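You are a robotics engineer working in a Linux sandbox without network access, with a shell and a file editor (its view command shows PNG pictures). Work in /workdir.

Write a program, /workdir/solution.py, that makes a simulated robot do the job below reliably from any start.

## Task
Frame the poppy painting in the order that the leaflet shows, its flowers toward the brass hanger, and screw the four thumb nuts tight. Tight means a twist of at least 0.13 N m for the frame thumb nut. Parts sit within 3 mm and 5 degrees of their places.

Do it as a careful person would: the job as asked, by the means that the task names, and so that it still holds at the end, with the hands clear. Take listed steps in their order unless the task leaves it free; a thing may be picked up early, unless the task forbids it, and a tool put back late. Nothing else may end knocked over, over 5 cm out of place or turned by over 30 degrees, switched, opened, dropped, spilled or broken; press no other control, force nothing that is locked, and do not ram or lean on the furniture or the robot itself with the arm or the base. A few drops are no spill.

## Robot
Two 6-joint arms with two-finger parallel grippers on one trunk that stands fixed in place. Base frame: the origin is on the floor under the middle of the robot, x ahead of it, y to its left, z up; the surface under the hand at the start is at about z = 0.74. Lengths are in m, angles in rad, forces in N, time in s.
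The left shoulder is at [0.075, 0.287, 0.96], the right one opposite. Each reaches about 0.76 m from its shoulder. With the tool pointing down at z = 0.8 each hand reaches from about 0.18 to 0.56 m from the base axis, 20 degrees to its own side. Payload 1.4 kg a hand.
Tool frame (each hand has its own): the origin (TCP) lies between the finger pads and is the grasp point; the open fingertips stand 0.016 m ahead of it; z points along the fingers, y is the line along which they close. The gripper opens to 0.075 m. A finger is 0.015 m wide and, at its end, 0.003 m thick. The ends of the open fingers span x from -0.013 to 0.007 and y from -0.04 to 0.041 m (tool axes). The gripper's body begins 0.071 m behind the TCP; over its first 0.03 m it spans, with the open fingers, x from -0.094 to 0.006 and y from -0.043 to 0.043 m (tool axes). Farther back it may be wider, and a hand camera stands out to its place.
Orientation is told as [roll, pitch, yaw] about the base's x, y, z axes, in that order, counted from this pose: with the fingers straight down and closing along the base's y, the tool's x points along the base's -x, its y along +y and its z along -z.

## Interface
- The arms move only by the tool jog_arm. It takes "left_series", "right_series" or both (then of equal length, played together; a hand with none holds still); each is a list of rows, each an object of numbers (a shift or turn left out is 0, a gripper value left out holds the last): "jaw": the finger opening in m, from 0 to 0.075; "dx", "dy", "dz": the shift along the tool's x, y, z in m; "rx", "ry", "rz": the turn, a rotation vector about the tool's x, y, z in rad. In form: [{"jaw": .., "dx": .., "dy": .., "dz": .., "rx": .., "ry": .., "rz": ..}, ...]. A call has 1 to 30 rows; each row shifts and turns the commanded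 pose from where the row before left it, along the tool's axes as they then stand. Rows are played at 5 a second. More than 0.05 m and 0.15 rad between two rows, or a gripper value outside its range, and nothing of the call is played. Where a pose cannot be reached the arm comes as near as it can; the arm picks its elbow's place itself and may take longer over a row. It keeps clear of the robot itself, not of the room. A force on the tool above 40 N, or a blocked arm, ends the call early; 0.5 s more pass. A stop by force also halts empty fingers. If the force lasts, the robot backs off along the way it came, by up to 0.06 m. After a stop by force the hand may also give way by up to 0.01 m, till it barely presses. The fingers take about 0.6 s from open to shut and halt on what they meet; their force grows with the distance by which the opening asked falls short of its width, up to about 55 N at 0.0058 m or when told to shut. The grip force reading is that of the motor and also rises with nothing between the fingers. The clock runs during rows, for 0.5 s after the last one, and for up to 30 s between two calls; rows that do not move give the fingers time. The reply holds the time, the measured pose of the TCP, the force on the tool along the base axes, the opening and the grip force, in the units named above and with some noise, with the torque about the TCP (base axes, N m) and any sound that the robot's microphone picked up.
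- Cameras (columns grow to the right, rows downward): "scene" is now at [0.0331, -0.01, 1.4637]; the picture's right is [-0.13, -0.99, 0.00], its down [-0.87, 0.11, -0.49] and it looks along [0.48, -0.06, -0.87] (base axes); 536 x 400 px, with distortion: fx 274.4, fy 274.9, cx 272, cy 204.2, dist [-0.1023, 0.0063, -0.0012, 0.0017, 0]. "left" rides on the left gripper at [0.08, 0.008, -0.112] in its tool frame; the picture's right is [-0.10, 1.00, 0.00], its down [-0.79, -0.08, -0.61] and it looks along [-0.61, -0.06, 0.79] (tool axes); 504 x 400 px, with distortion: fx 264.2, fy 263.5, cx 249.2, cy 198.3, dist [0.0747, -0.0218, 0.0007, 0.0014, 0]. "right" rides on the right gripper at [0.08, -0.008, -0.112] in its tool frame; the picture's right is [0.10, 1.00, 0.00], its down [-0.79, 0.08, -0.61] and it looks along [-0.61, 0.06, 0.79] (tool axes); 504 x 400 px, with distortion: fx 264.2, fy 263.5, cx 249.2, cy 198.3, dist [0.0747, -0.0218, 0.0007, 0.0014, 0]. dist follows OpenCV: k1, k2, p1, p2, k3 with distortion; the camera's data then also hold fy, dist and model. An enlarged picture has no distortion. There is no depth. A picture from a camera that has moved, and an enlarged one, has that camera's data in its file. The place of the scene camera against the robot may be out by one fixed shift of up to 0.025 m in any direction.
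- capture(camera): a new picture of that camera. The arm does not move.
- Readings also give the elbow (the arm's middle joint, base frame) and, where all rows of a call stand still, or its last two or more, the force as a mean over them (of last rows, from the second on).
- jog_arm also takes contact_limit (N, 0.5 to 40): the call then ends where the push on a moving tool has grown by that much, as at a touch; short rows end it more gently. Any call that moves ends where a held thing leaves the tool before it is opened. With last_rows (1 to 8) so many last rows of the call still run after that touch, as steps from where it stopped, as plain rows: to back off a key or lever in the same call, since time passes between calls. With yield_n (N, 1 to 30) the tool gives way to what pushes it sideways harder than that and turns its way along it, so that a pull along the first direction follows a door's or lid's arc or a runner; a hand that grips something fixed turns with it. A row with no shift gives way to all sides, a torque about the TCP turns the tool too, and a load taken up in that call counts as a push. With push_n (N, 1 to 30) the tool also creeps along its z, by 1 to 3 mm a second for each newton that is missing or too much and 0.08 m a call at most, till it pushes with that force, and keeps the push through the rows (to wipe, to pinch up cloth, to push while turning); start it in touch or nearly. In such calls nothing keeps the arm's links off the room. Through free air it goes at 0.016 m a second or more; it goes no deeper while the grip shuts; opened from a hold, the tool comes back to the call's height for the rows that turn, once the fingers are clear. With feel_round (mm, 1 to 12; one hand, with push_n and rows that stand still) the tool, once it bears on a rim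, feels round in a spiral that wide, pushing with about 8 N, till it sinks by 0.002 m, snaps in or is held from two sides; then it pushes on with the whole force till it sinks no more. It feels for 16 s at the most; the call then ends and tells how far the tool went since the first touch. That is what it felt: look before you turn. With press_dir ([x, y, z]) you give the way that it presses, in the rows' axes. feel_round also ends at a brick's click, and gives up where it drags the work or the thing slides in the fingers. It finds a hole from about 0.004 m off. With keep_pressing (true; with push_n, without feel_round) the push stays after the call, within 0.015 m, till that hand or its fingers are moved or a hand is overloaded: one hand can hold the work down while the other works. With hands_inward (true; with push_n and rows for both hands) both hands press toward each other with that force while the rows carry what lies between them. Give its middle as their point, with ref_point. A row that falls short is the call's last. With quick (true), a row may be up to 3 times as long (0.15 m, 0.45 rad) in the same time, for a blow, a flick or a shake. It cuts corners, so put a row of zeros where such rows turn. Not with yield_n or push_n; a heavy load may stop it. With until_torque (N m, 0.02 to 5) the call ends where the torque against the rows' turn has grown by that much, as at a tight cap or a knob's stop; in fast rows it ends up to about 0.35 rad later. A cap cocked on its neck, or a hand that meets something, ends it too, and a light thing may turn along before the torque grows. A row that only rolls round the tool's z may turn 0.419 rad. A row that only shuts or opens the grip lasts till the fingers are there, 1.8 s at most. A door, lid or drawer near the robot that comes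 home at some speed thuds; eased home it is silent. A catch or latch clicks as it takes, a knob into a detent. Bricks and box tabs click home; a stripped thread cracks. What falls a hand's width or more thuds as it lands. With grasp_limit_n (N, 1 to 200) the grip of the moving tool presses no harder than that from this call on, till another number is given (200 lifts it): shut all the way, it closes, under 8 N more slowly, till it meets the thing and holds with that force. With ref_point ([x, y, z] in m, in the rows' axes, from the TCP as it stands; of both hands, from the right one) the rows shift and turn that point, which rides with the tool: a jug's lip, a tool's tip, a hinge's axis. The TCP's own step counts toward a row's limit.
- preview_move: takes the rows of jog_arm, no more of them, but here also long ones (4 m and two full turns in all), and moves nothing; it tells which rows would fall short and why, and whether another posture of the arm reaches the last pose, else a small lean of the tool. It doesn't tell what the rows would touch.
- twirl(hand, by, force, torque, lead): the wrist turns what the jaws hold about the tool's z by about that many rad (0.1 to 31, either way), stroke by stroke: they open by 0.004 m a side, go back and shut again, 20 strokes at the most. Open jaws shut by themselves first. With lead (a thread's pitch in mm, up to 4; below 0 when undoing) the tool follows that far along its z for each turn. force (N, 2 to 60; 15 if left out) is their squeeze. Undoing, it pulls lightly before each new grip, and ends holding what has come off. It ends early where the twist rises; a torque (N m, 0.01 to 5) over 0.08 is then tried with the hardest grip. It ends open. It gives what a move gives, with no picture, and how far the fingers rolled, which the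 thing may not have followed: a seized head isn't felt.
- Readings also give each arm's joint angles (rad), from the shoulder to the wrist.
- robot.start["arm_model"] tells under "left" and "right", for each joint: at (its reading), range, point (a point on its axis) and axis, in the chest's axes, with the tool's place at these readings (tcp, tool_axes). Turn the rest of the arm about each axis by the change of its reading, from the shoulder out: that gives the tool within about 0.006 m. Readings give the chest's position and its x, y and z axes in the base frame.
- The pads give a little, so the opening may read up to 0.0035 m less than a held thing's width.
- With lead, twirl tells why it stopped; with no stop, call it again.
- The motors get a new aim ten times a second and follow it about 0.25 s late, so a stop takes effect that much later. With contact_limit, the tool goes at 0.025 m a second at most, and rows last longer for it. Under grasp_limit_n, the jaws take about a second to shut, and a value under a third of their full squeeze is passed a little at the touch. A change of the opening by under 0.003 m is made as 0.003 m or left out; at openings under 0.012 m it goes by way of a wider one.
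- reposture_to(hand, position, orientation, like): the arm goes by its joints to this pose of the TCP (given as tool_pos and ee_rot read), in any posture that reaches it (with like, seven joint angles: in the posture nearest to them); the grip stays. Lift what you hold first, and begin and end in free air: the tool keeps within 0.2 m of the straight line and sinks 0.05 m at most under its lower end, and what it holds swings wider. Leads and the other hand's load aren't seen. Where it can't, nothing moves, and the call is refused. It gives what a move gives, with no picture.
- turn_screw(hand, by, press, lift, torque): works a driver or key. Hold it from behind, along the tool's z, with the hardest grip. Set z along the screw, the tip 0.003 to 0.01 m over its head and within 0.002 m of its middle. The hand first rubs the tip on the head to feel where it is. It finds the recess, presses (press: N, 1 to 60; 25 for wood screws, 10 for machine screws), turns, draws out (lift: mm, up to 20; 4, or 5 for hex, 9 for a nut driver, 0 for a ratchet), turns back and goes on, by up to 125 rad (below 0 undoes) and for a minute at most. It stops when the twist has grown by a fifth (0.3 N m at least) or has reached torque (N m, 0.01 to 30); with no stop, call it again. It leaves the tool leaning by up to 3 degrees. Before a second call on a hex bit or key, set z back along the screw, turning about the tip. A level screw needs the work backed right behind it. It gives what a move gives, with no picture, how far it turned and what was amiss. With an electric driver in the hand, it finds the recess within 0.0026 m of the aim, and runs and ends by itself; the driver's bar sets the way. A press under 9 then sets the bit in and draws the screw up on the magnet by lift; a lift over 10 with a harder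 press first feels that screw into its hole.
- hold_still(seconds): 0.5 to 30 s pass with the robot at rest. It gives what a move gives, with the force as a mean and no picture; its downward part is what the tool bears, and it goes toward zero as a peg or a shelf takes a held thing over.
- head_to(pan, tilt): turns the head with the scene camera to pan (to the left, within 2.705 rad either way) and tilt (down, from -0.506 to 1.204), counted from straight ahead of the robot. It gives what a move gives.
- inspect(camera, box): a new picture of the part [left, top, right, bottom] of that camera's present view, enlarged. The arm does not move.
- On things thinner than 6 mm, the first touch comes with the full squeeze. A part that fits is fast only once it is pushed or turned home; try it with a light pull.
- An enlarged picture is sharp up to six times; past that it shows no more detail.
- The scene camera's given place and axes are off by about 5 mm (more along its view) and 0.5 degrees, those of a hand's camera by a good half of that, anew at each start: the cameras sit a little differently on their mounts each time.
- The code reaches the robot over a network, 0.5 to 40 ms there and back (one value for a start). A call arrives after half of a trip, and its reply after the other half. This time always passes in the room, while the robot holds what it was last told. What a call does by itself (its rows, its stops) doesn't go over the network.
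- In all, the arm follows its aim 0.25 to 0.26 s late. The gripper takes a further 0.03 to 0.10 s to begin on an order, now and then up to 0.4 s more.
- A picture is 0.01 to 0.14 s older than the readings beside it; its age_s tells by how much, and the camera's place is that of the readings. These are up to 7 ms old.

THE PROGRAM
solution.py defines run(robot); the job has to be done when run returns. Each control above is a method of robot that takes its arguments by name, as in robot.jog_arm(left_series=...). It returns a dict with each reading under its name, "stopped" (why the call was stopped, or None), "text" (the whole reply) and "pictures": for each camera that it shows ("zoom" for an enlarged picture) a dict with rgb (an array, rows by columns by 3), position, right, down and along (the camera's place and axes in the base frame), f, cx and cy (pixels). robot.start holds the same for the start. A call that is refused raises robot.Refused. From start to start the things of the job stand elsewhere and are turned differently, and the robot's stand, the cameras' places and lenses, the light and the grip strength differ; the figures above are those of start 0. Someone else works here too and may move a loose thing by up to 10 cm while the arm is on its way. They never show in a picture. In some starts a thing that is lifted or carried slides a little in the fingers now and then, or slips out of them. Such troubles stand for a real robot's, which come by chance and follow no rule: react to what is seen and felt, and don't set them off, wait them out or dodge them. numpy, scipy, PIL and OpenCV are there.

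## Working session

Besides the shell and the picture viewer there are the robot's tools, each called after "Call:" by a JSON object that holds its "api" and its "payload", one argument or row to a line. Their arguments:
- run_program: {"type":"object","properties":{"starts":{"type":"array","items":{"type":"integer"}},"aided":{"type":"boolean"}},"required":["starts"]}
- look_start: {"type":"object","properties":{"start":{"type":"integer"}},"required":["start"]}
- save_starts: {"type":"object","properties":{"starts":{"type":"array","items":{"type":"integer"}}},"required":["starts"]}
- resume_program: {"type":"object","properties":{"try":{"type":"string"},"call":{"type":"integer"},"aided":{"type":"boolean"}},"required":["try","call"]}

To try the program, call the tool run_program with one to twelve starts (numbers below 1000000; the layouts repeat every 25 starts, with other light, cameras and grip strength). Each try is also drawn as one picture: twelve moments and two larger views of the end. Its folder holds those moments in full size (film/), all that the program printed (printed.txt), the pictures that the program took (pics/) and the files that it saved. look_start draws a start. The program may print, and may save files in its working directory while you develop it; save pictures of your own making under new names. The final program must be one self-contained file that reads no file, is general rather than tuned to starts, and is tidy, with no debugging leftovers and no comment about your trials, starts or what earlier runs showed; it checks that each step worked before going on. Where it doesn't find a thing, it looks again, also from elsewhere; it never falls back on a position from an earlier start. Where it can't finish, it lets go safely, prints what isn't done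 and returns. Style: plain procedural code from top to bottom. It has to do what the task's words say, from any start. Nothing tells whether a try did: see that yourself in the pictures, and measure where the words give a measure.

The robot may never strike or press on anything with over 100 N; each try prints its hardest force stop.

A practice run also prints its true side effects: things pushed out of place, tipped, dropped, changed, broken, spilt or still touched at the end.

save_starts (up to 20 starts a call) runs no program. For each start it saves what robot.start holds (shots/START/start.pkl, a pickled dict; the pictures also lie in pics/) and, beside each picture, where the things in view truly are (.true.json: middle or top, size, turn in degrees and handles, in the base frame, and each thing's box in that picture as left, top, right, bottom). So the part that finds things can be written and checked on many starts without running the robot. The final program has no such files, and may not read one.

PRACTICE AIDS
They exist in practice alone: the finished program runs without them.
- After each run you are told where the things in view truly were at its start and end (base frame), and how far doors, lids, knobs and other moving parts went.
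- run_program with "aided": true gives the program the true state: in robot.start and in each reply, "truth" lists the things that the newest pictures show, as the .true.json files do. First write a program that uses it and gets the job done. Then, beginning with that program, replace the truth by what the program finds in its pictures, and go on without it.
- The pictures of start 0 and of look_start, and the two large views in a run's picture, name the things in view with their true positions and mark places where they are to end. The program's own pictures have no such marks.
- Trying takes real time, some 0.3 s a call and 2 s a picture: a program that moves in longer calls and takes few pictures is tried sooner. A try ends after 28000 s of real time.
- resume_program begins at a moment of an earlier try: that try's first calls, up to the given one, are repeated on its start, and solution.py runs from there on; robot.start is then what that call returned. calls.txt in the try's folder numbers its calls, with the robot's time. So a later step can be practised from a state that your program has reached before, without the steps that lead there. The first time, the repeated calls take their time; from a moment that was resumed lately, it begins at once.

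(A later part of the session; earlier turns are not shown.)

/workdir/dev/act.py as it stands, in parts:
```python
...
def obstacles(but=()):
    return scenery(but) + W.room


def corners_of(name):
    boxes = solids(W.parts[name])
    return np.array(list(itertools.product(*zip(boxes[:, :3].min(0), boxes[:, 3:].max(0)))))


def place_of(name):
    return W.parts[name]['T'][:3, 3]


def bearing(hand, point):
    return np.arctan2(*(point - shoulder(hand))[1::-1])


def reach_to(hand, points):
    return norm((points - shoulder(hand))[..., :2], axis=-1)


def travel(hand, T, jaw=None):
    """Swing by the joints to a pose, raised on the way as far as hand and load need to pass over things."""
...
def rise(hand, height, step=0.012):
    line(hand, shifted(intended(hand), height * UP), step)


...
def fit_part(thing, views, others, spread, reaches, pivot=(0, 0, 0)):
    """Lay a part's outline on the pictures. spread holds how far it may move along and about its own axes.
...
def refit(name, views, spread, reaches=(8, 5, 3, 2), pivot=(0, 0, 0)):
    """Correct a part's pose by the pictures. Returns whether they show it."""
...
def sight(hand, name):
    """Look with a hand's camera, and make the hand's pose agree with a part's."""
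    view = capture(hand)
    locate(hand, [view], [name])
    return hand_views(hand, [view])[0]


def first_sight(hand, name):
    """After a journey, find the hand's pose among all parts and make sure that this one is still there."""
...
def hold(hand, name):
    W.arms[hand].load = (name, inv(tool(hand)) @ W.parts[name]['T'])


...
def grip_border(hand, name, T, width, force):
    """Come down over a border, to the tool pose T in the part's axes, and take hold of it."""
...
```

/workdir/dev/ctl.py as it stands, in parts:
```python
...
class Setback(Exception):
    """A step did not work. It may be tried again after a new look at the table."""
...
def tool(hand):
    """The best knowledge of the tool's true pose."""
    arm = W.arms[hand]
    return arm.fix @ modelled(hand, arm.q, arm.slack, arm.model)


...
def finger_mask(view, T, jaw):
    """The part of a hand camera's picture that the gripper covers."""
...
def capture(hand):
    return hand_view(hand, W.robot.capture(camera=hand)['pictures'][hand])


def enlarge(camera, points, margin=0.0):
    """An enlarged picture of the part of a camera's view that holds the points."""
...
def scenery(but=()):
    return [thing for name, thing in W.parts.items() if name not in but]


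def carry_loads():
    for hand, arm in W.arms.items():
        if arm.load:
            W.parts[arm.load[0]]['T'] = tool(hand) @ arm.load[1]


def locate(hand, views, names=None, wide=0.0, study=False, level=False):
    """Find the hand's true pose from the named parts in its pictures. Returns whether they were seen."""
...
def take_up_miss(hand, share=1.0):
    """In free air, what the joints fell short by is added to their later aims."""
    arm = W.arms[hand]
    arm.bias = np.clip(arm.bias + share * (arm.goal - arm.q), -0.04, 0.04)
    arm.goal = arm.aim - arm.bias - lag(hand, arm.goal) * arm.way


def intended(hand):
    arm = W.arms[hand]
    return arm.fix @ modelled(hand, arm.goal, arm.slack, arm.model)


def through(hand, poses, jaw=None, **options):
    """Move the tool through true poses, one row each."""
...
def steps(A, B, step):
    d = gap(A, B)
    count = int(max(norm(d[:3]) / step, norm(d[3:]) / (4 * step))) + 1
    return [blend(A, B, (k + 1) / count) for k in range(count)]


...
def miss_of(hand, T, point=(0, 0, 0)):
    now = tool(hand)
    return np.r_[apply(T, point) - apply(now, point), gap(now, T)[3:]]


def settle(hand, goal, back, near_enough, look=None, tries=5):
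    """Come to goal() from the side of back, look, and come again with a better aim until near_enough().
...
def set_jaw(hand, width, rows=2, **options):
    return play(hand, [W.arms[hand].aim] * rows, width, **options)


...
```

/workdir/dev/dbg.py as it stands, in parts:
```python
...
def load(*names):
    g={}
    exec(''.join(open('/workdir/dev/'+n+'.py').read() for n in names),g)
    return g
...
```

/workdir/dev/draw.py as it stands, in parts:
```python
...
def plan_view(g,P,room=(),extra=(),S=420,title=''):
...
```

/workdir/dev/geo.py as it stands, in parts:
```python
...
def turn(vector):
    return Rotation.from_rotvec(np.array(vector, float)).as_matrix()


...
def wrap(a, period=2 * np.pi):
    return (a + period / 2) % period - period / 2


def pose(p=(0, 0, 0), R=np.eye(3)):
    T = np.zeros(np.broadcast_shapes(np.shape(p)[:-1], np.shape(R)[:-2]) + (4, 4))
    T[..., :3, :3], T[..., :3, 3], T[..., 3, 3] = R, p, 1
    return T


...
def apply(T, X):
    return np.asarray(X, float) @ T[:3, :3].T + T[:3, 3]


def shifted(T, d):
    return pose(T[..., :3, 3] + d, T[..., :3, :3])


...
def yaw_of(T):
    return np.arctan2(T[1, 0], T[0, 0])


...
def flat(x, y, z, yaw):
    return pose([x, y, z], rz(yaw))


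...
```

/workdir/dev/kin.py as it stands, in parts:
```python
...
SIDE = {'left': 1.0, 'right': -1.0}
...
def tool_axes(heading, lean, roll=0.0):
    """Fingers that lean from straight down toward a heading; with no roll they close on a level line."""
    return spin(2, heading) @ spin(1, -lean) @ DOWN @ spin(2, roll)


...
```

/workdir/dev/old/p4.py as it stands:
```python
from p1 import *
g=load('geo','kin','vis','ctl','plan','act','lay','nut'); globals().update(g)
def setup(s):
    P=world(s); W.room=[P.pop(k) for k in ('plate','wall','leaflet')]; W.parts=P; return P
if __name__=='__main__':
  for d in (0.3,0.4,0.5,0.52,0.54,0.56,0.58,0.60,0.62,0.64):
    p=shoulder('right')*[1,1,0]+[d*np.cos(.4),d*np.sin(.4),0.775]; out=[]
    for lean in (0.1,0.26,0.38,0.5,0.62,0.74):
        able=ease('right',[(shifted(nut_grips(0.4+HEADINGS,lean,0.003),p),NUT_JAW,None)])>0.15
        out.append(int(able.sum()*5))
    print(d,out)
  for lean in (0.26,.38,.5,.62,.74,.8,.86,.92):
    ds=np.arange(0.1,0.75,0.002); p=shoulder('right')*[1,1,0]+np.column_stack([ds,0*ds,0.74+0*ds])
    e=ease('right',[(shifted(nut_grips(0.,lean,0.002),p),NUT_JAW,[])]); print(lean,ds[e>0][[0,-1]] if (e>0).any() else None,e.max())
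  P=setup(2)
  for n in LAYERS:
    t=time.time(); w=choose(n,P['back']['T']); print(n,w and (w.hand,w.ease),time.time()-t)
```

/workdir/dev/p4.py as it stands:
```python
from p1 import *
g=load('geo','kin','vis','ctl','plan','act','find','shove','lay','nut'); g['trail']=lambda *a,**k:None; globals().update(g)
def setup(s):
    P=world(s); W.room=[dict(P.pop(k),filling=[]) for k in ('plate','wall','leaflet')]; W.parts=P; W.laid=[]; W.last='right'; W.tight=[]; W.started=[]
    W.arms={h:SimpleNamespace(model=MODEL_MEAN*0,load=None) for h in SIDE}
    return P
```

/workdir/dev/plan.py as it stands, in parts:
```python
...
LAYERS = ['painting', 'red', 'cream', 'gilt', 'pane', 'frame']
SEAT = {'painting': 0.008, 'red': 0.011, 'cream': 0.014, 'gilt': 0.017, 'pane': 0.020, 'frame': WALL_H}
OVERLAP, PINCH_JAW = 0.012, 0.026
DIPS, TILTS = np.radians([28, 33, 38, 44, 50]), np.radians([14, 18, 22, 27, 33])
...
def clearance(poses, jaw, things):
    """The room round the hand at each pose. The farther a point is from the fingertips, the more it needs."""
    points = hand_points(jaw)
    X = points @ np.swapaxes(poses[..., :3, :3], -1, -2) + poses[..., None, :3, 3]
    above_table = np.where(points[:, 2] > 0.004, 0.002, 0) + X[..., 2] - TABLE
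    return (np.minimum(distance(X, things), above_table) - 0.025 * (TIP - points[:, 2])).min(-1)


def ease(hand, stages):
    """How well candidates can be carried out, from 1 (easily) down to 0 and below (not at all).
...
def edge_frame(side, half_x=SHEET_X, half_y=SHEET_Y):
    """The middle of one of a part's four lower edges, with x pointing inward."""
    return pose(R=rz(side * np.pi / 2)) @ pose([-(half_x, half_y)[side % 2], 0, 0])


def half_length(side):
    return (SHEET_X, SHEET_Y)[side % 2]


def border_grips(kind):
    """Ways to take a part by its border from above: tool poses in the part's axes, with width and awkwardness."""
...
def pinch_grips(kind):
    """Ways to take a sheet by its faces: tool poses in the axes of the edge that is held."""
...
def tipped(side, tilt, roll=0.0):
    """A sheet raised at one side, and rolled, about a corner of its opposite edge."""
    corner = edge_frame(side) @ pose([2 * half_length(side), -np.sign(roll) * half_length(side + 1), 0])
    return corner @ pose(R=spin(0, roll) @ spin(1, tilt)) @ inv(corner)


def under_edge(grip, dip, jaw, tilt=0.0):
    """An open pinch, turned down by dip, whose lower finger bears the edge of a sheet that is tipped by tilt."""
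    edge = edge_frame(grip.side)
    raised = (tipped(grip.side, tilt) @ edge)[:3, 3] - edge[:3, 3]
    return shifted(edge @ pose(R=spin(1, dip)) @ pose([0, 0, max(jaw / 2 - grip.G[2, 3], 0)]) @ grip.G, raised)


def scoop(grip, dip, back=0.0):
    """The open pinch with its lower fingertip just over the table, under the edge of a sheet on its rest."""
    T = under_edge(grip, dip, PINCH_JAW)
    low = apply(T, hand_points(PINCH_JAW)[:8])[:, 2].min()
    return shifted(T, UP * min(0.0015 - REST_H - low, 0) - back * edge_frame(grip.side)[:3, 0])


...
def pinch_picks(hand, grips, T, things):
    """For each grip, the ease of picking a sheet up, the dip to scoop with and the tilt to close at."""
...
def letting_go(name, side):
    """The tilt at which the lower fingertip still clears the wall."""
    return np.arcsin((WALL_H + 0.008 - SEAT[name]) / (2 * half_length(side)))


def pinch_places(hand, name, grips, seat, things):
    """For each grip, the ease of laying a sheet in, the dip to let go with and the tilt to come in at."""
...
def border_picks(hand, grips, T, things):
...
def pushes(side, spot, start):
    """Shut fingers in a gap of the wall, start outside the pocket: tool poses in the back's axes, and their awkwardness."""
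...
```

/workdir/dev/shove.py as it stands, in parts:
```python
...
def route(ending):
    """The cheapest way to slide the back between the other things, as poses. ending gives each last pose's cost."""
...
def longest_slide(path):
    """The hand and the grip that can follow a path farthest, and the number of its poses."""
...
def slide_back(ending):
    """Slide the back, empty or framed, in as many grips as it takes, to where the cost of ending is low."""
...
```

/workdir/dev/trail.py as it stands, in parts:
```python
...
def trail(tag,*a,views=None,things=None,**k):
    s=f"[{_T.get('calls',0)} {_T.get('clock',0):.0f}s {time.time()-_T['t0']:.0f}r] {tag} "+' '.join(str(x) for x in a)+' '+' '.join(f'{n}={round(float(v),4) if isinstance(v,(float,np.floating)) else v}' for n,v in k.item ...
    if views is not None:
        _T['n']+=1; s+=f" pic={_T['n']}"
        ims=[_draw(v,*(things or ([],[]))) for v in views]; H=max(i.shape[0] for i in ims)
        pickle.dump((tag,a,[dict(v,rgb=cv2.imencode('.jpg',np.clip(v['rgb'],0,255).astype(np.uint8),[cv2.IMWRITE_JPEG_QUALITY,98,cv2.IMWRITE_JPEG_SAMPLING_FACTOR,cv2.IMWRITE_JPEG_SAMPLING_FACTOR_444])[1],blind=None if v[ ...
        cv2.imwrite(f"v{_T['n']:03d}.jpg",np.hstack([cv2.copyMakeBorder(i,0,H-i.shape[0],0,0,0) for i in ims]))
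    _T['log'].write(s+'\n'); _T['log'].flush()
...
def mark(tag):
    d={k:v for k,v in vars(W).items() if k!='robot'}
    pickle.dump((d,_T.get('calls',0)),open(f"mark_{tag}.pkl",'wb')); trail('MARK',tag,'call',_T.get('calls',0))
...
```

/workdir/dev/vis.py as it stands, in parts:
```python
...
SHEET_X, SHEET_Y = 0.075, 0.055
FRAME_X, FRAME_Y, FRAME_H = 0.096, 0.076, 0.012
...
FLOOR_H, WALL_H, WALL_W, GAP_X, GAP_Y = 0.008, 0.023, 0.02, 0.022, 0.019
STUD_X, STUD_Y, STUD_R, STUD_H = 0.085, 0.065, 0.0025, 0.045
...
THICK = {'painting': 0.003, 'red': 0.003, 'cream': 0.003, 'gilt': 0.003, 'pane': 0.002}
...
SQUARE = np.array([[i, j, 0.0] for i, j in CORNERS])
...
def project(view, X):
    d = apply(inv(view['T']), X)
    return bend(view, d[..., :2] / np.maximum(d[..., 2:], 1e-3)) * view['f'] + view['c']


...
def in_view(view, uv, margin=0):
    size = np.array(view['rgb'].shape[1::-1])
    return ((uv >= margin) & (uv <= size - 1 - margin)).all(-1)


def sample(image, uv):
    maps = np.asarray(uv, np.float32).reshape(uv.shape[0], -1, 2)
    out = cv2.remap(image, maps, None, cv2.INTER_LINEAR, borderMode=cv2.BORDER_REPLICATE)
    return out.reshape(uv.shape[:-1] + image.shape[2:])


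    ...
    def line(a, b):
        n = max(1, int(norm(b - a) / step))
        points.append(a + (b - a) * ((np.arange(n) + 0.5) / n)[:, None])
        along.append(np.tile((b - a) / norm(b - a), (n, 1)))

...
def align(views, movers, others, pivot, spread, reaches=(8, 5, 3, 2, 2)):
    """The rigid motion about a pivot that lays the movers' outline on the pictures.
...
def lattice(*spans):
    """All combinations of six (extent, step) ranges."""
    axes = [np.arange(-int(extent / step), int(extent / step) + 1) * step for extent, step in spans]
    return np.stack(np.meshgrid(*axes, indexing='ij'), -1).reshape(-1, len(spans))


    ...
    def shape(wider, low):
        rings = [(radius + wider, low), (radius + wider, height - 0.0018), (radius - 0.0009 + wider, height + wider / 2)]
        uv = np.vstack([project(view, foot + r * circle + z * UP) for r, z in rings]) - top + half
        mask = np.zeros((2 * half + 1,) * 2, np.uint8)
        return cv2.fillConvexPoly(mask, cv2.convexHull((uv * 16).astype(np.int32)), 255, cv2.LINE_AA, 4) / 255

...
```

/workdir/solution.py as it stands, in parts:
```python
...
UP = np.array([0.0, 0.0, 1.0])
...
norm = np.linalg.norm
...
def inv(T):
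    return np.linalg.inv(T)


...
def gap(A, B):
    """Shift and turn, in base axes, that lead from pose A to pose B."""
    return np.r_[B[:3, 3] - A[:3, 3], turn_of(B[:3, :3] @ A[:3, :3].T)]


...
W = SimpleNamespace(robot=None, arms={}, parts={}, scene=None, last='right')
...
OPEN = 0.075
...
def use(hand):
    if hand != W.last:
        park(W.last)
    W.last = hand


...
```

```bash
cd /workdir/dev && cat > lay.py <<'E'


# ---------------------------------------------------------------- the layers

PINCHED = ('painting', 'pane')


def placings(hand, name, grips, things):
    """For each way round that a layer may lie: its seat, and how easily the grips lay it there."""
    B = W.parts['back']['T']
    for flip in (0, np.pi)[:1 if name == 'painting' else 2] if grips else ():
        seat = flat(0, 0, SEAT[name], flip)
        if name in PINCHED:
            yield seat, pinch_places(hand, name, grips, B @ seat, things)
        else:
            yield seat, [border_picks(hand, grips, B @ flat(0, 0, WALL_H + 0.002, flip), things)]


def choose(name):
    """The easiest way to bring a layer from where it lies into the back."""
    ways, T = [], W.parts[name]['T']
    things = obstacles(LAYERS[:LAYERS.index(name) + 1])
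    grips = pinch_grips(name) if name in PINCHED else border_grips(name)
    for hand in SIDE:
        picks = pinch_picks(hand, grips, T, things) if name in PINCHED else [border_picks(hand, grips, T, things)]
        able = np.nonzero(picks[0] > 0)[0]
        for seat, places in placings(hand, name, [grips[k] for k in able], things):
            for i, k in enumerate(able):
                way = SimpleNamespace(hand=hand, grip=grips[k], seat=seat, ease=min(picks[0][k], places[0][i]),
                                      pick=[a[k] for a in picks[1:]], place=[a[i] for a in places[1:]])
                way.score = way.ease - grips[k].cost - 0.2 * sum(way.pick + way.place[1:]) + 0.03 * (hand == W.last)
                ways.append(way)
    return max([way for way in ways if way.ease > 0], key=lambda way: way.score, default=None)


def place_back():
    """If the hands cannot lay everything into the back where it stands, turn its hanger away and bring it nearer."""
    def ending(poses):
        yaw = np.arctan2(poses[..., 1, 0], poses[..., 0, 0])
        farthest = np.maximum(*[reach_to(hand, poses[..., :3, 3]) for hand in SIDE])
        return 6 * np.maximum(np.abs(wrap(yaw + np.pi / 2)) - 0.4, 0) + 6 * np.maximum(farthest - 0.55, 0)

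    ways = [choose(name) for name in LAYERS]
    trail('WAYS', [way and (way.hand, round(float(way.ease), 2), round(float(way.score), 2)) for way in ways])
    if not all(way and way.score > 0.1 for way in ways):
        slide_back(ending)


def measure_load(hand, name, view=None):
    """See how a held part sits in the fingers: a pinched sheet by the scene camera, others by the hand's own."""
    carry_loads()
    pivot = inv(W.arms[hand].load[1])[:3, 3]
    if name in PINCHED:
        near = norm((place_of(name) - place_of('back'))[:2]) < 0.05
        view = enlarge('scene', np.vstack([apply(W.parts[n]['T'], corners_of(n)) for n in [name] + ['back'] * int(near)]), 0.08)
        if near:
            motion = align([view], [W.parts['back']], scenery(['back']), place_of('back'),
                           [0.003, 0.003, 1e-5, 1e-5, 1e-5, 0.01], (8, 5, 3, 2))[0]
            view['T'] = inv(motion) @ view['T']
        seen = refit(name, [view], [0.003, 0.003, 0.0003, 0.01, 0.01, 0.04], (14, 8, 5, 3, 2), pivot)
    else:
        seen = refit(name, [view or capture(hand)], [0.002, 0.002, 0.002, 0.03, 0.03, 0.02], (10, 6, 4, 3, 2), pivot)
    hold(hand, name)
    return seen


def take_by_border(hand, name, way):
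    grip_border(hand, name, way.grip.T, way.grip.width, 200 if name == 'frame' else 15)
    rise(hand, 0.045, 0.008)
    measure_load(hand, name)


def pinch_path(grip, dips, jaws, tilts, count=11):
    """Poses in a sheet's axes, and openings, with the lower finger under the sheet's edge; each goes from .. to."""
    rows = np.column_stack([np.linspace(*span, count) for span in (dips, jaws, tilts)])
    return np.array([under_edge(grip, *row) for row in rows]), rows[:, 1]


def take_by_pinch(hand, name, way):
    """Reach under a sheet's edge, nip it lightly, tip it up until it lies flat between the fingers and lift it."""
    arm, grip, (dip, tilt) = W.arms[hand], way.grip, way.pick

    def at(back, height=0.0):
        return shifted(W.parts[name]['T'] @ scoop(grip, dip, back), height * UP)

    use(hand)
    travel(hand, at(0.018, 0.04), PINCH_JAW)
    first_sight(hand, name)
    line(hand, at(0.022, 0.008), 0.008)
    take_up_miss(hand, 0.7)
    sight(hand, name)
    line(hand, at(0.016), 0.003)
    line(hand, at(0), 0.004)
    sight(hand, name)
    trail('scooped', miss_of(hand, at(0)) * 1000)
    T, nip = W.parts[name]['T'], OVERLAP * np.tan(dip) + THICK[name]
    through(hand, steps(intended(hand), T @ under_edge(grip, dip, nip), 0.0015), [PINCH_JAW, nip + 0.003], grasp_limit_n=5)
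    set_jaw(hand, 0.0, 6)
    arm.taken = tool(hand)
    trail('nipped', arm.jaw, nip)
    poses = T @ pinch_path(grip, (dip, tilt), (nip, THICK[name]), (0.0, tilt))[0]
    if through(hand, poses):
        line(hand, poses[-1], 0.005)
    set_jaw(hand, 0.0, 4, grasp_limit_n=30)
    trail('closed', arm.jaw)
    if arm.jaw < 0.0005:
        raise Setback(f'the fingers missed the {name}')
    arm.load = (name, inv(grip.T))
    rise(hand, 0.035, 0.01)
    measure_load(hand, name)
    trail('load', gap(np.eye(4), grip.T @ arm.load[1]) * 1000)


def holding_at(hand, T):
    """The tool's pose that puts the held part at a pose in the back's axes."""
    return W.parts['back']['T'] @ T @ inv(W.arms[hand].load[1])


def come_over(hand, name, T, point, back, near):
    """Bring the held part to a pose in the back's axes, until the cameras show a point of it near its goal."""
    arm = W.arms[hand]

    def near_enough():
        miss = miss_of(hand, holding_at(hand, T), apply(arm.load[1], point))
        trail('over', name, miss * 1000)
        return norm(miss[:3] * [1, 1, 0.4]) + 0.06 * abs(miss[5]) < near

    travel(hand, shifted(holding_at(hand, T), (STUD_H + 0.025 - apply(T, point)[2]) * UP))
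    measure_load(hand, name, first_sight(hand, 'back'))
    settle(hand, lambda: holding_at(hand, T), W.parts['back']['T'][:3, :3] @ back, near_enough,
           lambda: measure_load(hand, name, sight(hand, 'back')), 6)


def lay_in(hand, name, way):
    """Dip one corner of a sheet into the pocket, slide it to the side wall, push its edge to the far wall and let go."""
    arm, side = W.arms[hand], way.grip.side
    edge = edge_frame(side)
    tilt = way.place[1] if name in PINCHED else 0.008 / half_length(side)
    sign = -1 if (inv(edge) @ way.grip.T)[1, 0] > 0 else 1
    roll, low = sign * 0.005 / half_length(side + 1), max(SEAT[name] - 0.002, WALL_H - 0.008)
    corner = apply(edge, [2 * half_length(side), -sign * half_length(side + 1), 0])
    axes = (way.seat @ edge)[:3, :3] * [1, -sign, 1]

    def sheet(ahead, aside, height, tilt=tilt, roll=0.0):
        return shifted(way.seat @ tipped(side, tilt, roll), axes @ [ahead, aside, height - SEAT[name]])

    come_over(hand, name, sheet(-0.004, -0.003, WALL_H + 0.004, roll=roll), corner, axes @ [0, -0.002, 0.022], 0.002)
    mark(name + '_over')
    marks = [sheet(-0.004, -0.003, low, roll=roll), sheet(-0.004, 0.004, low, roll=roll), sheet(-0.003, 0.003, low),
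             sheet(0.005, 0.002, low)]
    marks.append(sheet(0.005, 0.002, SEAT[name] - 0.0005) if name in PINCHED else sheet(0.005, 0.002, SEAT[name] + 0.003, 0))
    marks = [intended(hand)] + [holding_at(hand, T) for T in marks]
    through(hand, [T for A, B in zip(marks, marks[1:]) for T in steps(A, B, 0.002) + [B]])
    true_pose(name)
    W.parts['back']['T'] = W.parts['back']['T'] @ pose(axes @ [0.003, 0.001, 0])
    held, arm.load = arm.load[1], None
    if name in PINCHED:
        poses, jaws = pinch_path(way.grip, (tilt, way.place[0]), (0.013, 0.02), (tilt, letting_go(name, side)))
        poses = W.parts['back']['T'] @ shifted(way.seat @ poses, 0.002 * axes[:, 0]) @ inv(held @ way.grip.T)
        set_jaw(hand, 0.013, 3)
        through(hand, poses[1:], jaws[1:])
        line(hand, poses[-1] @ pose([0, 0, -0.022]), 0.003)
    else:
        set_jaw(hand, way.grip.width + 0.007, 3)
    W.parts[name]['T'] = W.parts['back']['T'] @ way.seat
    rise(hand, 0.04)


def in_back(name, points):
    return apply(inv(W.parts['back']['T']) @ W.parts[name]['T'], points)


def lay_on(hand, name, way):
    """Lower the frame over the studs."""
    holes = SQUARE * [STUD_X, STUD_Y, 0]
    for _ in range(6):
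        come_over(hand, name, shifted(way.seat, (STUD_H + 0.003 - WALL_H) * UP), np.zeros(3), 0.015 * UP, 0.0009)
        mark(name + '_over')
        rise(hand, STUD_H - 0.008 - in_back(name, holes)[:, 2].mean(), 0.002)
        measure_load(hand, name, sight(hand, 'back'))
        trail('tops', in_back(name, holes)[:, 2] * 1000)
        true_pose(name)
        if in_back(name, holes)[:, 2].max() < STUD_H - 0.002:
            break
        rise(hand, 0.03, 0.006)
    else:
        raise Setback('the frame does not go over the studs')
    rise(hand, WALL_H - 0.001 - in_back(name, holes)[:, 2].mean(), 0.003)
    W.arms[hand].load = None
    set_jaw(hand, way.grip.width + 0.007, 3)
    W.parts[name]['T'] = W.parts['back']['T'] @ way.seat
    rise(hand, 0.05)


def viewpoint(hand, side):
    """A tool pose to the left or right of the line from the shoulder, from which the camera sees into the back."""
    arm, middle = W.arms[hand], place_of('back')
    aside, lean, short, up = np.array(list(itertools.product((0.3, 0.55, 0.8, 1.05), (-0.1, 0.1, 0.3, 0.5),
                                                             (-0.03, 0, 0.03, 0.06), (0.09, 0.12)))).T
    heading = bearing(hand, middle) + side * aside
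    poses = pose(middle + np.column_stack([-short * np.cos(heading), -short * np.sin(heading), up]), tool_axes(heading, lean))
    rim = apply(W.parts['back']['T'], lattice((1, 0.5), (1, 0.5), (0, 1)) * [FRAME_X, FRAME_Y, 0] + WALL_H * UP)
    blind = finger_mask(dict(arm.whole, T=arm.camera), np.eye(4), OPEN)
    uv = np.array([project(dict(arm.whole, T=T @ arm.camera), rim) for T in poses])
    shown = (in_view(arm.whole, uv, 5) & (sample(blind, uv) < 0.5)).mean(1)
    able = np.minimum(ease(hand, [(poses, OPEN, obstacles())]), 0.3)
    return poses[(3 * able + shown + 0.25 * aside - 0.3 * lean - 2 * up - short).argmax()]


def examine(hand, name):
    """Look into the back from two sides and find how the newest layer lies: in its seat, or on one wall or two."""
    views, thing = [], W.parts[name]
    lying = inv(W.parts['back']['T']) @ thing['T']
    for T in sorted([viewpoint(hand, side) for side in (1, -1)], key=lambda T: norm(gap(tool(hand), T)[3:])):
        travel(hand, T, OPEN)
        first_sight(hand, 'back')
        thing['T'] = W.parts['back']['T'] @ lying
        view = enlarge(hand, apply(W.parts['back']['T'], corners_of('back')))
        locate(hand, [view], ['back'])
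        views.append(dict(view, T=inv(W.parts['back']['T']) @ tool(hand) @ W.arms[hand].camera))
    B, fits = W.parts['back']['T'], []
    views = [dict(view, T=B @ view['T']) for view in views]
    step = 0.006 if name == 'frame' else WALL_H - SEAT[name]
    for i, j in itertools.product((0, 1, -1), repeat=2):
        share = 0.5 if i and j else 1.0
        guess = pose([0.002 * i, 0.002 * j, SEAT[name] + step * (0.75 if i and j else 0.5 * bool(i or j))],
                     turn(np.array([j / SHEET_Y, -i / SHEET_X, 0]) * step / 2 * share))
        guess = B @ guess @ flat(0, 0, 0, np.round(yaw_of(lying) / np.pi) * np.pi)
        fits.append(fit_part(dict(thing, T=guess), views, scenery([name]), [0.003, 0.003, 0.002, 0.03, 0.03, 0.03], (12, 7, 4, 2)))
    thing['T'], share, count = max(fits, key=lambda fit: fit[1] * fit[2])
    over, high = overhang(name)
    trail('SEAT', name, 'over', over.mean(1) * 1000, 'high', high.mean(1) * 1000, [round(float(f[1]), 2) for f in fits], share=share, count=count, views=views, things=([thing], scenery([name])))
    true_pose(name)
    if share < 0.35 or count < 60:
        raise Setback(f'the {name} is not in the back')
    return high.max() < max(0.5 * step, 0.0018)


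def overhang(name):
    """For each side of the pocket, how far a sheet reaches over its wall and how high it lies there, at both ends."""
    ends = [apply(inv(edge_frame(side)), in_back(name, SQUARE * [SHEET_X, SHEET_Y, 0])) for side in range(4)]
    ends = np.array([sorted(e[np.argsort(e[:, 0])[:2]].tolist(), key=lambda p: p[1]) for e in ends])
    return -ends[..., 0] - 0.001, ends[..., 2] - SEAT[name]


def nudge(name):
    """Push a sheet that lies on a wall into the pocket, through that wall's gap."""
    over, high = overhang(name)
    side = int((over.mean(1) + 0.3 * high.mean(1)).argmax())
    start = max(over[side].max(), 0) + 0.006
    poses, costs = pushes(side, 0.006 * np.sign(over[side, 1] - over[side, 0]), start)
    inward, things = edge_frame(side)[:3, 0], obstacles([name])
    stages = [(W.parts['back']['T'] @ shifted(poses, d), 0, things) for d in (0 * UP, (start + 0.003) * inward, 0.04 * UP)]
    scores = {hand: ease(hand, stages) - costs + 0.2 * (hand == W.last) for hand in SIDE}
    hand = max(scores, key=lambda hand: scores[hand].max())
    T = poses[scores[hand].argmax()]
    trail('NUDGE', name, hand, side, start, scores[hand].max())

    def at(ahead, height):
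        return W.parts['back']['T'] @ shifted(T, ahead * inward + height * UP)

    use(hand)
    travel(hand, at(0, 0.04), 0.0)
    first_sight(hand, 'back')
    settle(hand, lambda: at(0, 0.012), 0.02 * UP, lambda: norm(miss_of(hand, at(0, 0.012))[:3]) < 0.002,
           lambda: sight(hand, 'back'), 3)
    line(hand, at(0, 0), 0.004)
    line(hand, at(start + 0.003, 0), 0.002)
    line(hand, at(start - 0.005, 0), 0.003)
    rise(hand, 0.05)


def stack(name):
    """Lay one layer in its place and see that it lies there. From then on it counts as a part of the back."""
    if not any(arm.load for arm in W.arms.values()):
        W.way = choose(name)
        if not W.way:
            raise Setback(f'no hand can bring the {name} to the back')
        trail('WAY', name, W.way.hand, W.way.ease, W.way.grip.side, np.degrees(W.way.pick + W.way.place), W.way.grip.cost)
        (take_by_pinch if name in PINCHED else take_by_border)(W.way.hand, name, W.way)
    (lay_on if name == 'frame' else lay_in)(W.way.hand, name, W.way)
    mark(name + '_laid')
    for attempt in range(7):
        if examine(W.last, name):
            break
        if name == 'frame' or attempt == 6:
            raise Setback(f'the {name} does not lie flat')
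        nudge(name)
    back, blocks = W.parts['back'], W.parts.pop(name)['blocks'] + SEAT[name] * np.r_[UP, UP, 0, 0]
    if name == 'frame':
        back['blocks'] = np.vstack([back['blocks'], blocks])
    else:
        back['filling'] = back['filling'] + list(blocks)
    W.laid.append(name)
    mark(name)
E
cat > p7.py <<'E'
from p4 import *
from draw import *
import sys
ims=[]
def fake_slide(ending):
    out=[]
    for _ in range(5):
        t=time.time(); path=route(ending); t1=time.time(); hand,G,width,count=longest_slide(path)
        out.append(f'{hand and hand[0]}{count}/{len(path)}({t1-t:.1f},{time.time()-t1:.1f})')
        if count<2: break
        TR.extend(dict(W.parts['back'],T=T) for T in path[:count][::3]); W.parts['back']['T']=path[count-1]; W.last=hand
        if count==len(path): break
    B=W.parts['back']['T']; print('   slide',out,B[:2,3].round(2),round(np.degrees(yaw_of(B))))
g['slide_back']=fake_slide
def ways(): return ' '.join(f'{w.hand[0]}{w.ease:.1f}/{w.score:.1f}' if w else '----' for w in map(choose,LAYERS))
if __name__=='__main__':
  for s in map(int,sys.argv[1:]) if sys.argv[1:] else range(25):
    P=setup(s); TR=[]; print(s,round(np.degrees(yaw_of(P['back']['T']))),ways()); place_back()
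    if TR: print('   after',ways()); ims.append(plan_view(g,P,W.room,TR,S=400,title=str(s)))
  sheet(ims,4)
E
python3 p7.py
```

```text
0 -95 l1.0/0.6 r1.0/1.0 r1.0/1.0 r1.0/1.0 r1.0/0.8 l1.0/0.9
1 -96 r1.0/0.8 l1.0/1.0 l1.0/0.9 l1.0/1.0 r1.0/0.7 l1.0/1.0
2 86 ---- r1.0/1.0 r1.0/1.0 r1.0/1.0 r1.0/0.8 l1.0/1.0
   slide ['r21/22(1.0,0.2)', 'r2/2(0.9,0.0)'] [ 0.48 -0.05] -71
   after r1.0/0.7 r1.0/1.0 r1.0/1.0 r1.0/1.0 r1.0/0.7 l1.0/1.0
3 -136 r1.0/0.7 l1.0/1.0 l1.0/0.9 l1.0/1.0 l1.0/0.6 l1.0/0.9
4 -91 l1.0/0.7 l1.0/1.0 l1.0/0.9 l1.0/1.0 r1.0/0.7 l1.0/1.0
5 -96 r1.0/0.7 l1.0/1.0 l1.0/0.9 l1.0/1.0 r1.0/0.8 l1.0/1.0
6 -91 r1.0/0.7 r1.0/0.9 r1.0/0.9 r1.0/0.9 r1.0/0.7 l1.0/0.8
7 78 ---- l1.0/0.8 l0.4/0.1 l1.0/0.8 r1.0/0.7 l1.0/0.8
   slide ['l13/24(0.9,0.1)', 'l12/12(0.9,0.0)'] [0.58 0.03] -87
   after r1.0/0.7 l1.0/0.9 l1.0/0.9 l1.0/0.9 r1.0/0.7 l1.0/0.7
8 -101 r1.0/0.8 r1.0/1.0 r1.0/1.0 r1.0/1.0 r1.0/0.8 l1.0/0.9
9 -98 r1.0/0.8 l1.0/1.0 l1.0/0.9 l1.0/1.0 l0.2/-0.5 l1.0/1.0
   slide ['r2/2(0.9,0.0)'] [0.42 0.11] -98
   after r1.0/0.8 l1.0/1.0 l1.0/0.9 l1.0/1.0 l0.2/-0.5 l1.0/1.0
10 162 ---- r1.0/0.9 r1.0/0.9 r1.0/0.9 l1.0/0.6 l1.0/0.8
   slide ['r14/14(0.9,0.1)'] [ 0.51 -0.01] -101
   after r1.0/0.5 r1.0/1.0 r1.0/1.0 r1.0/1.0 r1.0/0.8 l1.0/1.0
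11 172 ---- r1.0/0.9 r1.0/0.9 r1.0/0.9 l1.0/0.5 l1.0/0.8
   slide ['l13/13(0.9,0.1)'] [0.56 0.  ] -98
   after r1.0/0.7 l1.0/0.9 r1.0/0.9 l1.0/0.9 r1.0/0.7 l1.0/0.9
12 -84 r1.0/0.8 l1.0/1.0 l1.0/0.9 l1.0/1.0 r1.0/0.7 l1.0/1.0
13 -89 r1.0/0.7 r1.0/1.0 r1.0/1.0 r1.0/1.0 r1.0/0.8 l1.0/1.0
14 -92 r1.0/0.7 r1.0/1.0 r1.0/1.0 r1.0/1.0 r1.0/0.8 l1.0/0.9
15 -163 r0.2/-0.2 l1.0/0.9 r1.0/0.8 l1.0/0.9 l1.0/0.6 l1.0/0.7
   slide ['l10/10(0.8,0.0)'] [0.54 0.05] -96
   after r1.0/0.7 l1.0/1.0 l1.0/0.9 l1.0/1.0 r1.0/0.7 l1.0/1.0
16 -18 r1.0/0.5 r1.0/1.0 r1.0/1.0 r1.0/1.0 r0.4/0.1 l1.0/1.0
17 -72 l1.0/0.8 l1.0/1.0 l1.0/0.9 l1.0/1.0 r0.2/-0.2 l1.0/0.9
   slide ['r5/5(0.9,0.0)'] [0.47 0.06] -80
   after l1.0/0.7 l1.0/1.0 l1.0/0.9 l1.0/1.0 r1.0/0.7 l1.0/0.9
18 -93 r1.0/0.7 r1.0/1.0 r1.0/1.0 r1.0/1.0 ---- l1.0/1.0
   slide ['r1/1(0.9,0.0)'] [ 0.47 -0.04] -93
19 112 ---- l1.0/1.0 l1.0/0.9 l1.0/1.0 r1.0/0.6 l1.0/0.8
   slide ['l19/22(0.9,0.1)', 'l4/4(0.9,0.0)'] [0.49 0.03] -90
   after l1.0/0.6 l1.0/1.0 r1.0/1.0 l1.0/1.0 r1.0/0.7 l1.0/0.9
20 -92 r1.0/0.7 l1.0/1.0 r1.0/0.9 l1.0/1.0 l0.9/0.4 l1.0/0.9
21 -89 r1.0/0.8 l1.0/1.0 r1.0/1.0 l1.0/1.0 r1.0/0.6 l1.0/1.0
22 -98 r1.0/0.8 r1.0/1.0 r1.0/1.0 r1.0/1.0 r1.0/0.8 l1.0/1.0
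23 65 ---- l1.0/1.0 l1.0/0.9 l1.0/1.0 ---- l1.0/1.0
   slide ['l19/19(1.0,0.2)'] [0.42 0.11] -70
   after l1.0/0.7 l1.0/1.0 l1.0/1.0 l1.0/1.0 ---- l1.0/1.0
24 -89 r1.0/0.7 r1.0/1.0 r1.0/1.0 r1.0/1.0 r1.0/0.8 l1.0/1.0
```

```bash
cd /workdir/dev && cat > p8.py <<'E'
from p4 import *
from collections import Counter
for s in map(int,sys.argv[1:]):
    P=setup(s); name='pane'; T=P[name]['T']; grips=pinch_grips(name); print(s,T[:2,3],np.degrees(yaw_of(T)).round())
    for label,things in (('all',obstacles(LAYERS[:5])),('no room',scenery(LAYERS[:5])),('no frame',obstacles(LAYERS)),('none',[P['pane rest']])):
      for hand in SIDE:
        a=pinch_picks(hand,grips,T,things)[0]; able=np.nonzero(a>0)[0]
        out=Counter((grips[k].side) for k in able); best=-9
        for seat,pl in placings(hand,name,[grips[k] for k in able],things): best=max(best,np.minimum(a[able],pl[0]).max())
        print('  ',label,hand,round(a.max(),2),dict(out),round(best,2))
E
python3 p8.py 9 18 23 17; grep -n "wall" old/*.py | head
```

```text
9 [0.282 0.409] -112.0
   all left 0.23 {3: 3} 0.23
   all right 1.0 {2: 5} -3.1
   no room left 1.0 {1: 9, 2: 9, 3: 3} 0.93
   no room right 1.0 {2: 30} 1.0
   no frame left 0.23 {3: 3} 0.23
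   no frame right 1.0 {2: 5} -3.1
   none left 1.0 {1: 9, 2: 9, 3: 3} 0.93
   none right 1.0 {2: 30} 1.0
18 [0.301 0.283] -116.0
   all left 0.27 {2: 1} -1.67
   all right 1.0 {2: 7, 3: 3} -0.63
   no room left 1.0 {0: 9, 1: 5, 2: 15} 1.0
   no room right 1.0 {1: 2, 2: 30, 3: 3} 1.0
   no frame left 0.27 {2: 1} -1.67
   no frame right 1.0 {2: 7, 3: 3} -0.63
   none left 1.0 {0: 9, 1: 5, 2: 15} 1.0
   none right 1.0 {1: 2, 2: 30, 3: 3} 1.0
23 [0.242 0.402] -94.0
   all left 0.86 {2: 1} -2.27
   all right 0.56 {2: 3} -0.63
   no room left 1.0 {0: 3, 1: 7, 2: 13} 1.0
   no room right 1.0 {2: 27} 1.0
   no frame left 0.86 {2: 1} -2.27
   no frame right 0.56 {2: 3} -0.63
   none left 1.0 {0: 3, 1: 7, 2: 13} 1.0
   none right 1.0 {2: 27} 1.0
17 [0.286 0.382] -87.0
   all left 1.0 {2: 7} -1.45
   all right 1.0 {2: 11} 0.18
   no room left 1.0 {0: 12, 1: 3, 2: 15} 0.98
   no room right 1.0 {1: 2, 2: 21} 1.0
   no frame left 1.0 {2: 7} -1.45
   no frame right 1.0 {2: 11} 0.18
   none left 1.0 {0: 12, 1: 3, 2: 15} 1.0
   none right 1.0 {1: 2, 2: 21} 1.0
old/find.py:112:    """What the arms keep clear of: the robot's own stand, the side wall, the leaflet and other people's things."""
old/lay.py:127:    """Dip one corner of a sheet into the pocket, slide it to the side wall, push its edge to the far wall and let go."""
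old/lay.py:187:    """For each side of the pocket, how far a sheet reaches over its wall and how high it lies there, at both ends."""
old/lay.py:208:    """Push a sheet that lies on a wall into the pocket, through that wall's gap. Returns the hand that did it."""
old/p1.py:17:    P['plate']=box(pose(),-0.3,0.17,-0.43,0.43,0.7,0.90); P['wall']=box(pose(),-0.3,1,ymax,1,0.7,1.5)
old/p4.py:4:    P=world(s); W.room=[P.pop(k) for k in ('plate','wall','leaflet')]; W.parts=P; return P
old/plan.py:152:    """The tilt at which the lower fingertip still clears the wall."""
old/plan.py:177:    """Shut fingers in a gap of the wall, start outside the pocket: tool poses in the back's axes, and their awkwardness."""
```

```bash
cd /workdir/runs && ls 023_start21/film | head -20; python3 -c "
import cv2,glob,numpy as np
fs=sorted(glob.glob('023_start21/film/*.png'))
ims=[cv2.imread(f) for f in fs]; print([i.shape for i in ims][:14])
a=[cv2.resize(i,(800,int(800*i.shape[0]/i.shape[1]))) for i in (ims[1],ims[8],ims[-2],ims[-1])]
H=max(i.shape[0] for i in a); a=[cv2.copyMakeBorder(i,0,H-i.shape[0],0,0,0) for i in a]
cv2.imwrite('/tmp/a.png',np.vstack([np.hstack(a[:2]),np.hstack(a[2:])]))"
```

```text
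00_0s.png
01_45s.png
02_82s.png
03_115s.png
04_151s.png
05_198s.png
06_244s.png
07_254s.png
08_283s.png
09_302s.png
10_345s.png
11_361s.png
[(400, 640, 3), (400, 640, 3), (400, 640, 3), (400, 640, 3), (400, 640, 3), (400, 640, 3), (400, 640, 3), (400, 640, 3), (400, 640, 3), (400, 640, 3), (400, 640, 3), (400, 640, 3)]
```

View /tmp/a.png

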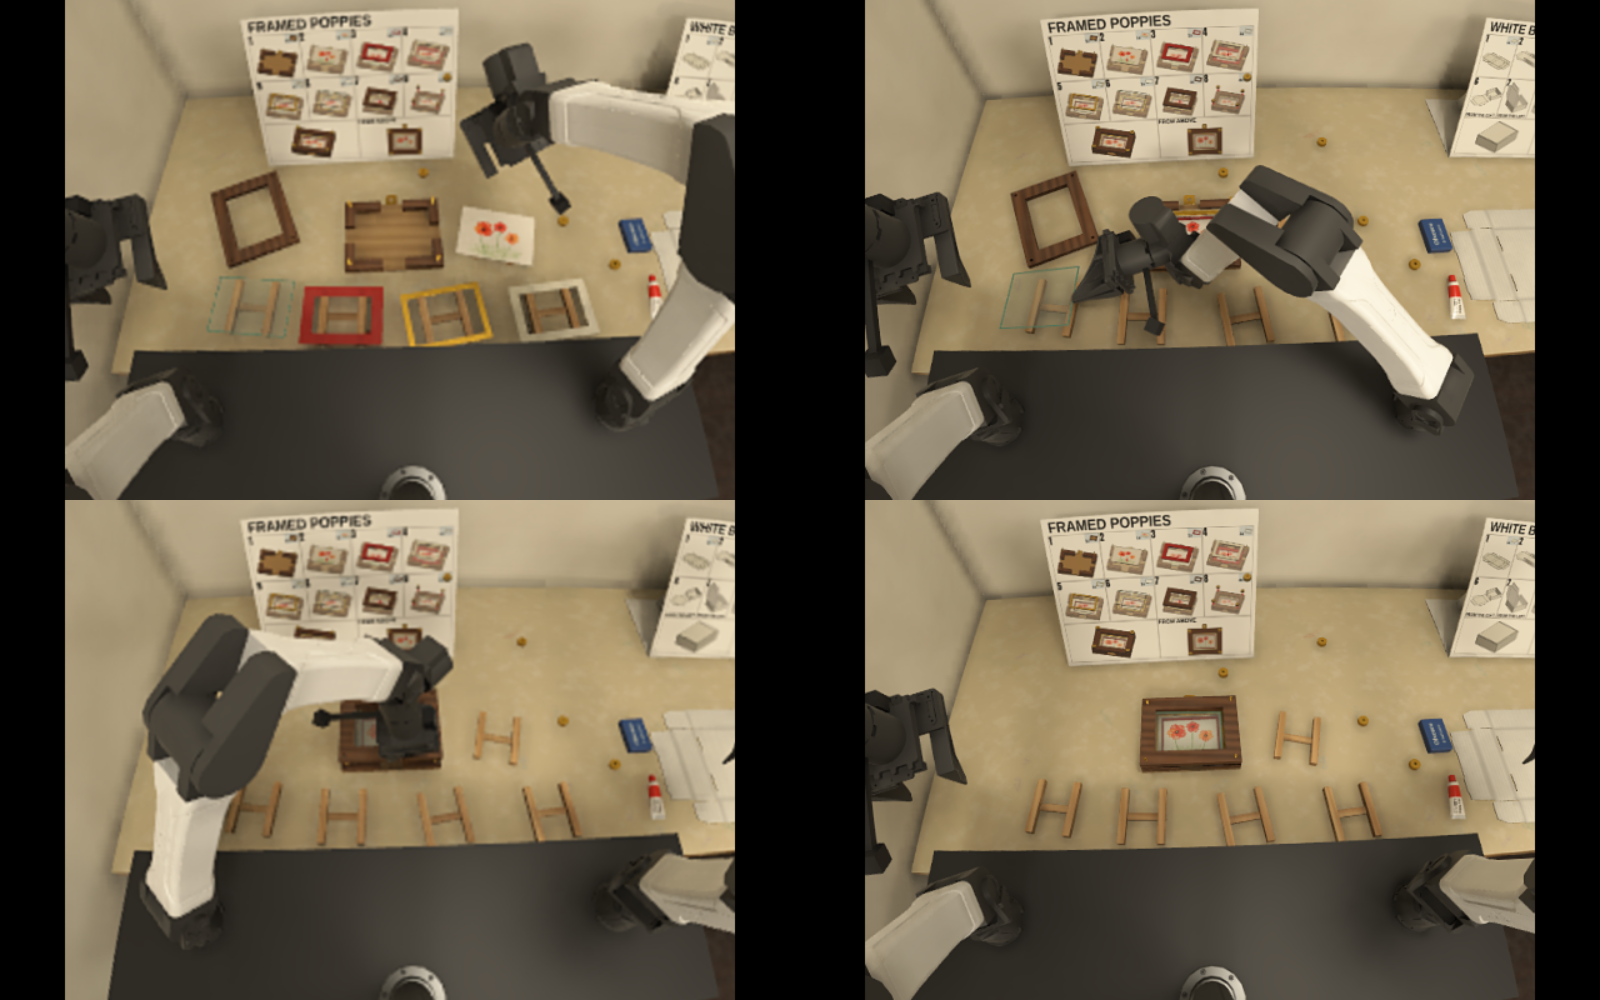

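```bash
cd /workdir/dev && cat > p8.py <<'E'
from p4 import *
from collections import Counter
lab=list(itertools.product(range(4),(1,-1),[0,-15,15,-30,30,-42,42],(0,-10,10)))
for s in map(int,sys.argv[1:]):
    P=setup(s); name='pane'; T=P[name]['T']; grips=pinch_grips(name); print(s,T[:2,3],np.degrees(yaw_of(T)).round(),'back',P['back']['T'][:2,3],np.degrees(yaw_of(P['back']['T'])).round())
    things=obstacles(LAYERS[:5])
    for hand in SIDE:
        a=pinch_picks(hand,grips,T,things)[0]; able=np.nonzero(a>0)[0]; G=[grips[k] for k in able]
        if not len(G): continue
        A=np.max([pl[0] for _,pl in placings(hand,name,G,things)],0); Bq=np.max([pl[0] for _,pl in placings(hand,name,G,[])],0); C=np.max([pl[0] for _,pl in placings(hand,name,G,[P['back']])],0)
        for i,k in enumerate(able): print('  ',hand,lab[k],'pick %.2f place %.2f bare %.2f back only %.2f'%(a[k],A[i],Bq[i],C[i]))
E
python3 p8.py 9 18 23; python3 - <<'E'
import json,glob
for f in ['/workdir/shots/9/pics/000_scene.true.json']:
    try:
        t=json.load(open(f)); t=t.get('things',t) if isinstance(t,dict) else t
        print([x['name'] for x in t])
    except Exception as e: print(e, glob.glob('/workdir/shots/9/pics/*'))
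E
```

```text
9 [0.282 0.409] -112.0 back [0.4361 0.1117] -98.0
   left (3, 1, -42, 0) pick 0.15 place 0.86 bare 0.86 back only 0.86
   left (3, 1, -42, -10) pick 0.23 place 0.89 bare 0.89 back only 0.89
   left (3, 1, -42, 10) pick 0.07 place 0.16 bare 0.85 back only 0.16
   right (2, -1, 30, 0) pick 0.30 place -3.10 bare -3.10 back only -3.10
   right (2, -1, 30, -10) pick 1.00 place -3.20 bare -3.20 back only -3.20
   right (2, -1, 42, 0) pick 1.00 place -4.22 bare -4.22 back only -4.22
   right (2, -1, 42, -10) pick 1.00 place -4.28 bare -4.28 back only -4.28
   right (2, -1, 42, 10) pick 1.00 place -4.16 bare -4.16 back only -4.16
18 [0.301 0.283] -116.0 back [ 0.465  -0.0414] -93.0
   left (2, 1, 15, -10) pick 0.27 place -1.67 bare -1.67 back only -1.67
   right (2, 1, 15, -10) pick 0.75 place -0.63 bare 0.28 back only -0.63
   right (2, -1, 30, 0) pick 1.00 place -3.07 bare -3.07 back only -3.07
   right (2, -1, 30, -10) pick 1.00 place -3.06 bare -3.06 back only -3.06
   right (2, -1, 30, 10) pick 0.21 place -3.09 bare -3.09 back only -3.09
   right (2, -1, 42, 0) pick 1.00 place -1.98 bare -1.98 back only -1.98
   right (2, -1, 42, -10) pick 1.00 place -1.85 bare -1.85 back only -1.85
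   right (2, -1, 42, 10) pick 1.00 place -2.13 bare -2.13 back only -2.13
   right (3, 1, -42, 0) pick 0.99 place -4.05 bare -4.05 back only -4.05
   right (3, 1, -42, -10) pick 0.70 place -4.13 bare -4.13 back only -4.13
   right (3, 1, -42, 10) pick 0.38 place -3.97 bare -3.97 back only -3.97
23 [0.242 0.402] -94.0 back [0.4669 0.1349] 65.0
   left (2, 1, 15, -10) pick 0.86 place -2.27 bare -2.27 back only -2.27
   right (2, 1, 15, -10) pick 0.51 place -0.63 bare 1.00 back only -0.63
   right (2, -1, 30, 0) pick 0.56 place -0.90 bare -0.90 back only -0.90
   right (2, -1, 30, -10) pick 0.49 place -1.05 bare -1.05 back only -1.05
['frame back', 'poppy painting', 'red window mount', 'cream window mount', 'gilt slip', 'acrylic pane', 'walnut frame', 'frame thumb nut', 'frame thumb nut', 'frame thumb nut', 'frame thumb nut', 'sheet rest', 'sheet rest', 'sheet rest', 'sheet rest', 'sheet rest']
```

```bash
cd /workdir/dev && cat > p9.py <<'E'
from p4 import *
P=setup(23); P['back']['T']=flat(0.42,0.11,0.74,np.radians(-90)); name='pane'; B=P['back']['T']; seat=B@flat(0,0,SEAT[name],0); things=[P['back']]
grips=pinch_grips(name); lab=list(itertools.product(range(4),(1,-1),[0,-15,15,-30,30,-42,42],(0,-10,10)))
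for l,gp in zip(lab,grips):
    if l[0]==2 and l[1]==1:
        low=seat@np.array([under_edge(gp,dip,0.02,letting_go(name,gp.side)) for dip in DIPS[2:]]); high=seat@np.array([tipped(gp.side,t)@gp.T for t in TILTS])
        print(l,'low',(clearance(low,0.02,things)*1000).round(1),'high',(clearance(shifted(high,-0.003*UP),0.013,things)*1000).round(1))
E
python3 p9.py; python3 - <<'E'
import sys; sys.path.insert(0,'/workdir/dev')
import pickle,cv2,numpy as np,glob
d=pickle.load(open('/workdir/runs/031_start73/survey.pkl','rb'))
d2=pickle.load(open('/workdir/runs/031_start57/survey.pkl','rb'))
cv2.imwrite('/tmp/a.png',cv2.resize(np.hstack([d['views'][0]['rgb'],d2['views'][0]['rgb']])[:,:,::-1],None,fx=1.6,fy=1.6))
E
```

```text
(2, 1, 0, 0) low [4.1 4.8 5.2] high [14.3 14.3 14.3 14.3 14.3]
(2, 1, 0, -10) low [2.1 2.3 2.3] high [14.3 14.3 14.3 14.3 14.3]
(2, 1, 0, 10) low [3.6 3.7 3.7] high [14.3 14.3 14.3 14.3 14.3]
(2, 1, -15, 0) low [8.1 8.9 9.2] high [14.3 14.3 14.3 14.3 14.3]
(2, 1, -15, -10) low [2.8 2.3 1.9] high [14.3 14.3 14.3 14.3 14.3]
(2, 1, -15, 10) low [1.4 1.2 1.3] high [14.3 14.3 14.3 14.3 14.3]
(2, 1, 15, 0) low [0.7 1.  1.4] high [ 8.9  7.9 13.9 14.3 14.3]
(2, 1, 15, -10) low [-1.3 -1.4 -1.4] high [ 2.7  2.8 13.7 14.3 14.3]
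(2, 1, 15, 10) low [2.  2.6 3.3] high [10.9 11.2 14.3 14.3 14.3]
(2, 1, -30, 0) low [4.1 4.8 5.4] high [14.  14.3 14.3 14.3 14.3]
(2, 1, -30, -10) low [4.1 4.1 4.1] high [14.2 14.3 14.3 14.3 14.3]
(2, 1, -30, 10) low [1.  1.3 0.9] high [14.  14.3 14.3 14.3 14.3]
(2, 1, 30, 0) low [-5.4 -3.7 -2.2] high [ 0.7  0.7  7.9 14.3 14.3]
(2, 1, 30, -10) low [-4.2 -3.  -2.2] high [ 1.8  1.8  8.5 14.3 14.3]
(2, 1, 30, 10) low [-5.4 -3.7 -2.2] high [ 1.   2.1  4.2 14.3 14.3]
(2, 1, -42, 0) low [0.9 1.2 1.7] high [10.4 14.3 14.3 14.3 14.3]
(2, 1, -42, -10) low [3.7 5.  6.2] high [10.4 14.3 14.3 14.3 14.3]
(2, 1, -42, 10) low [ 0.3 -0.2 -0.5] high [10.4 14.3 14.3 14.3 14.3]
(2, 1, 42, 0) low [-11.6 -10.9  -9.8] high [ 0.5  1.2  3.4 11.8 14.3]
(2, 1, 42, -10) low [-11.6 -10.9  -9.8] high [-0.4  1.   7.2 14.3 14.3]
(2, 1, 42, 10) low [-11.6 -10.9  -9.8] high [-2.4 -1.4  1.   8.8 14.3]
```

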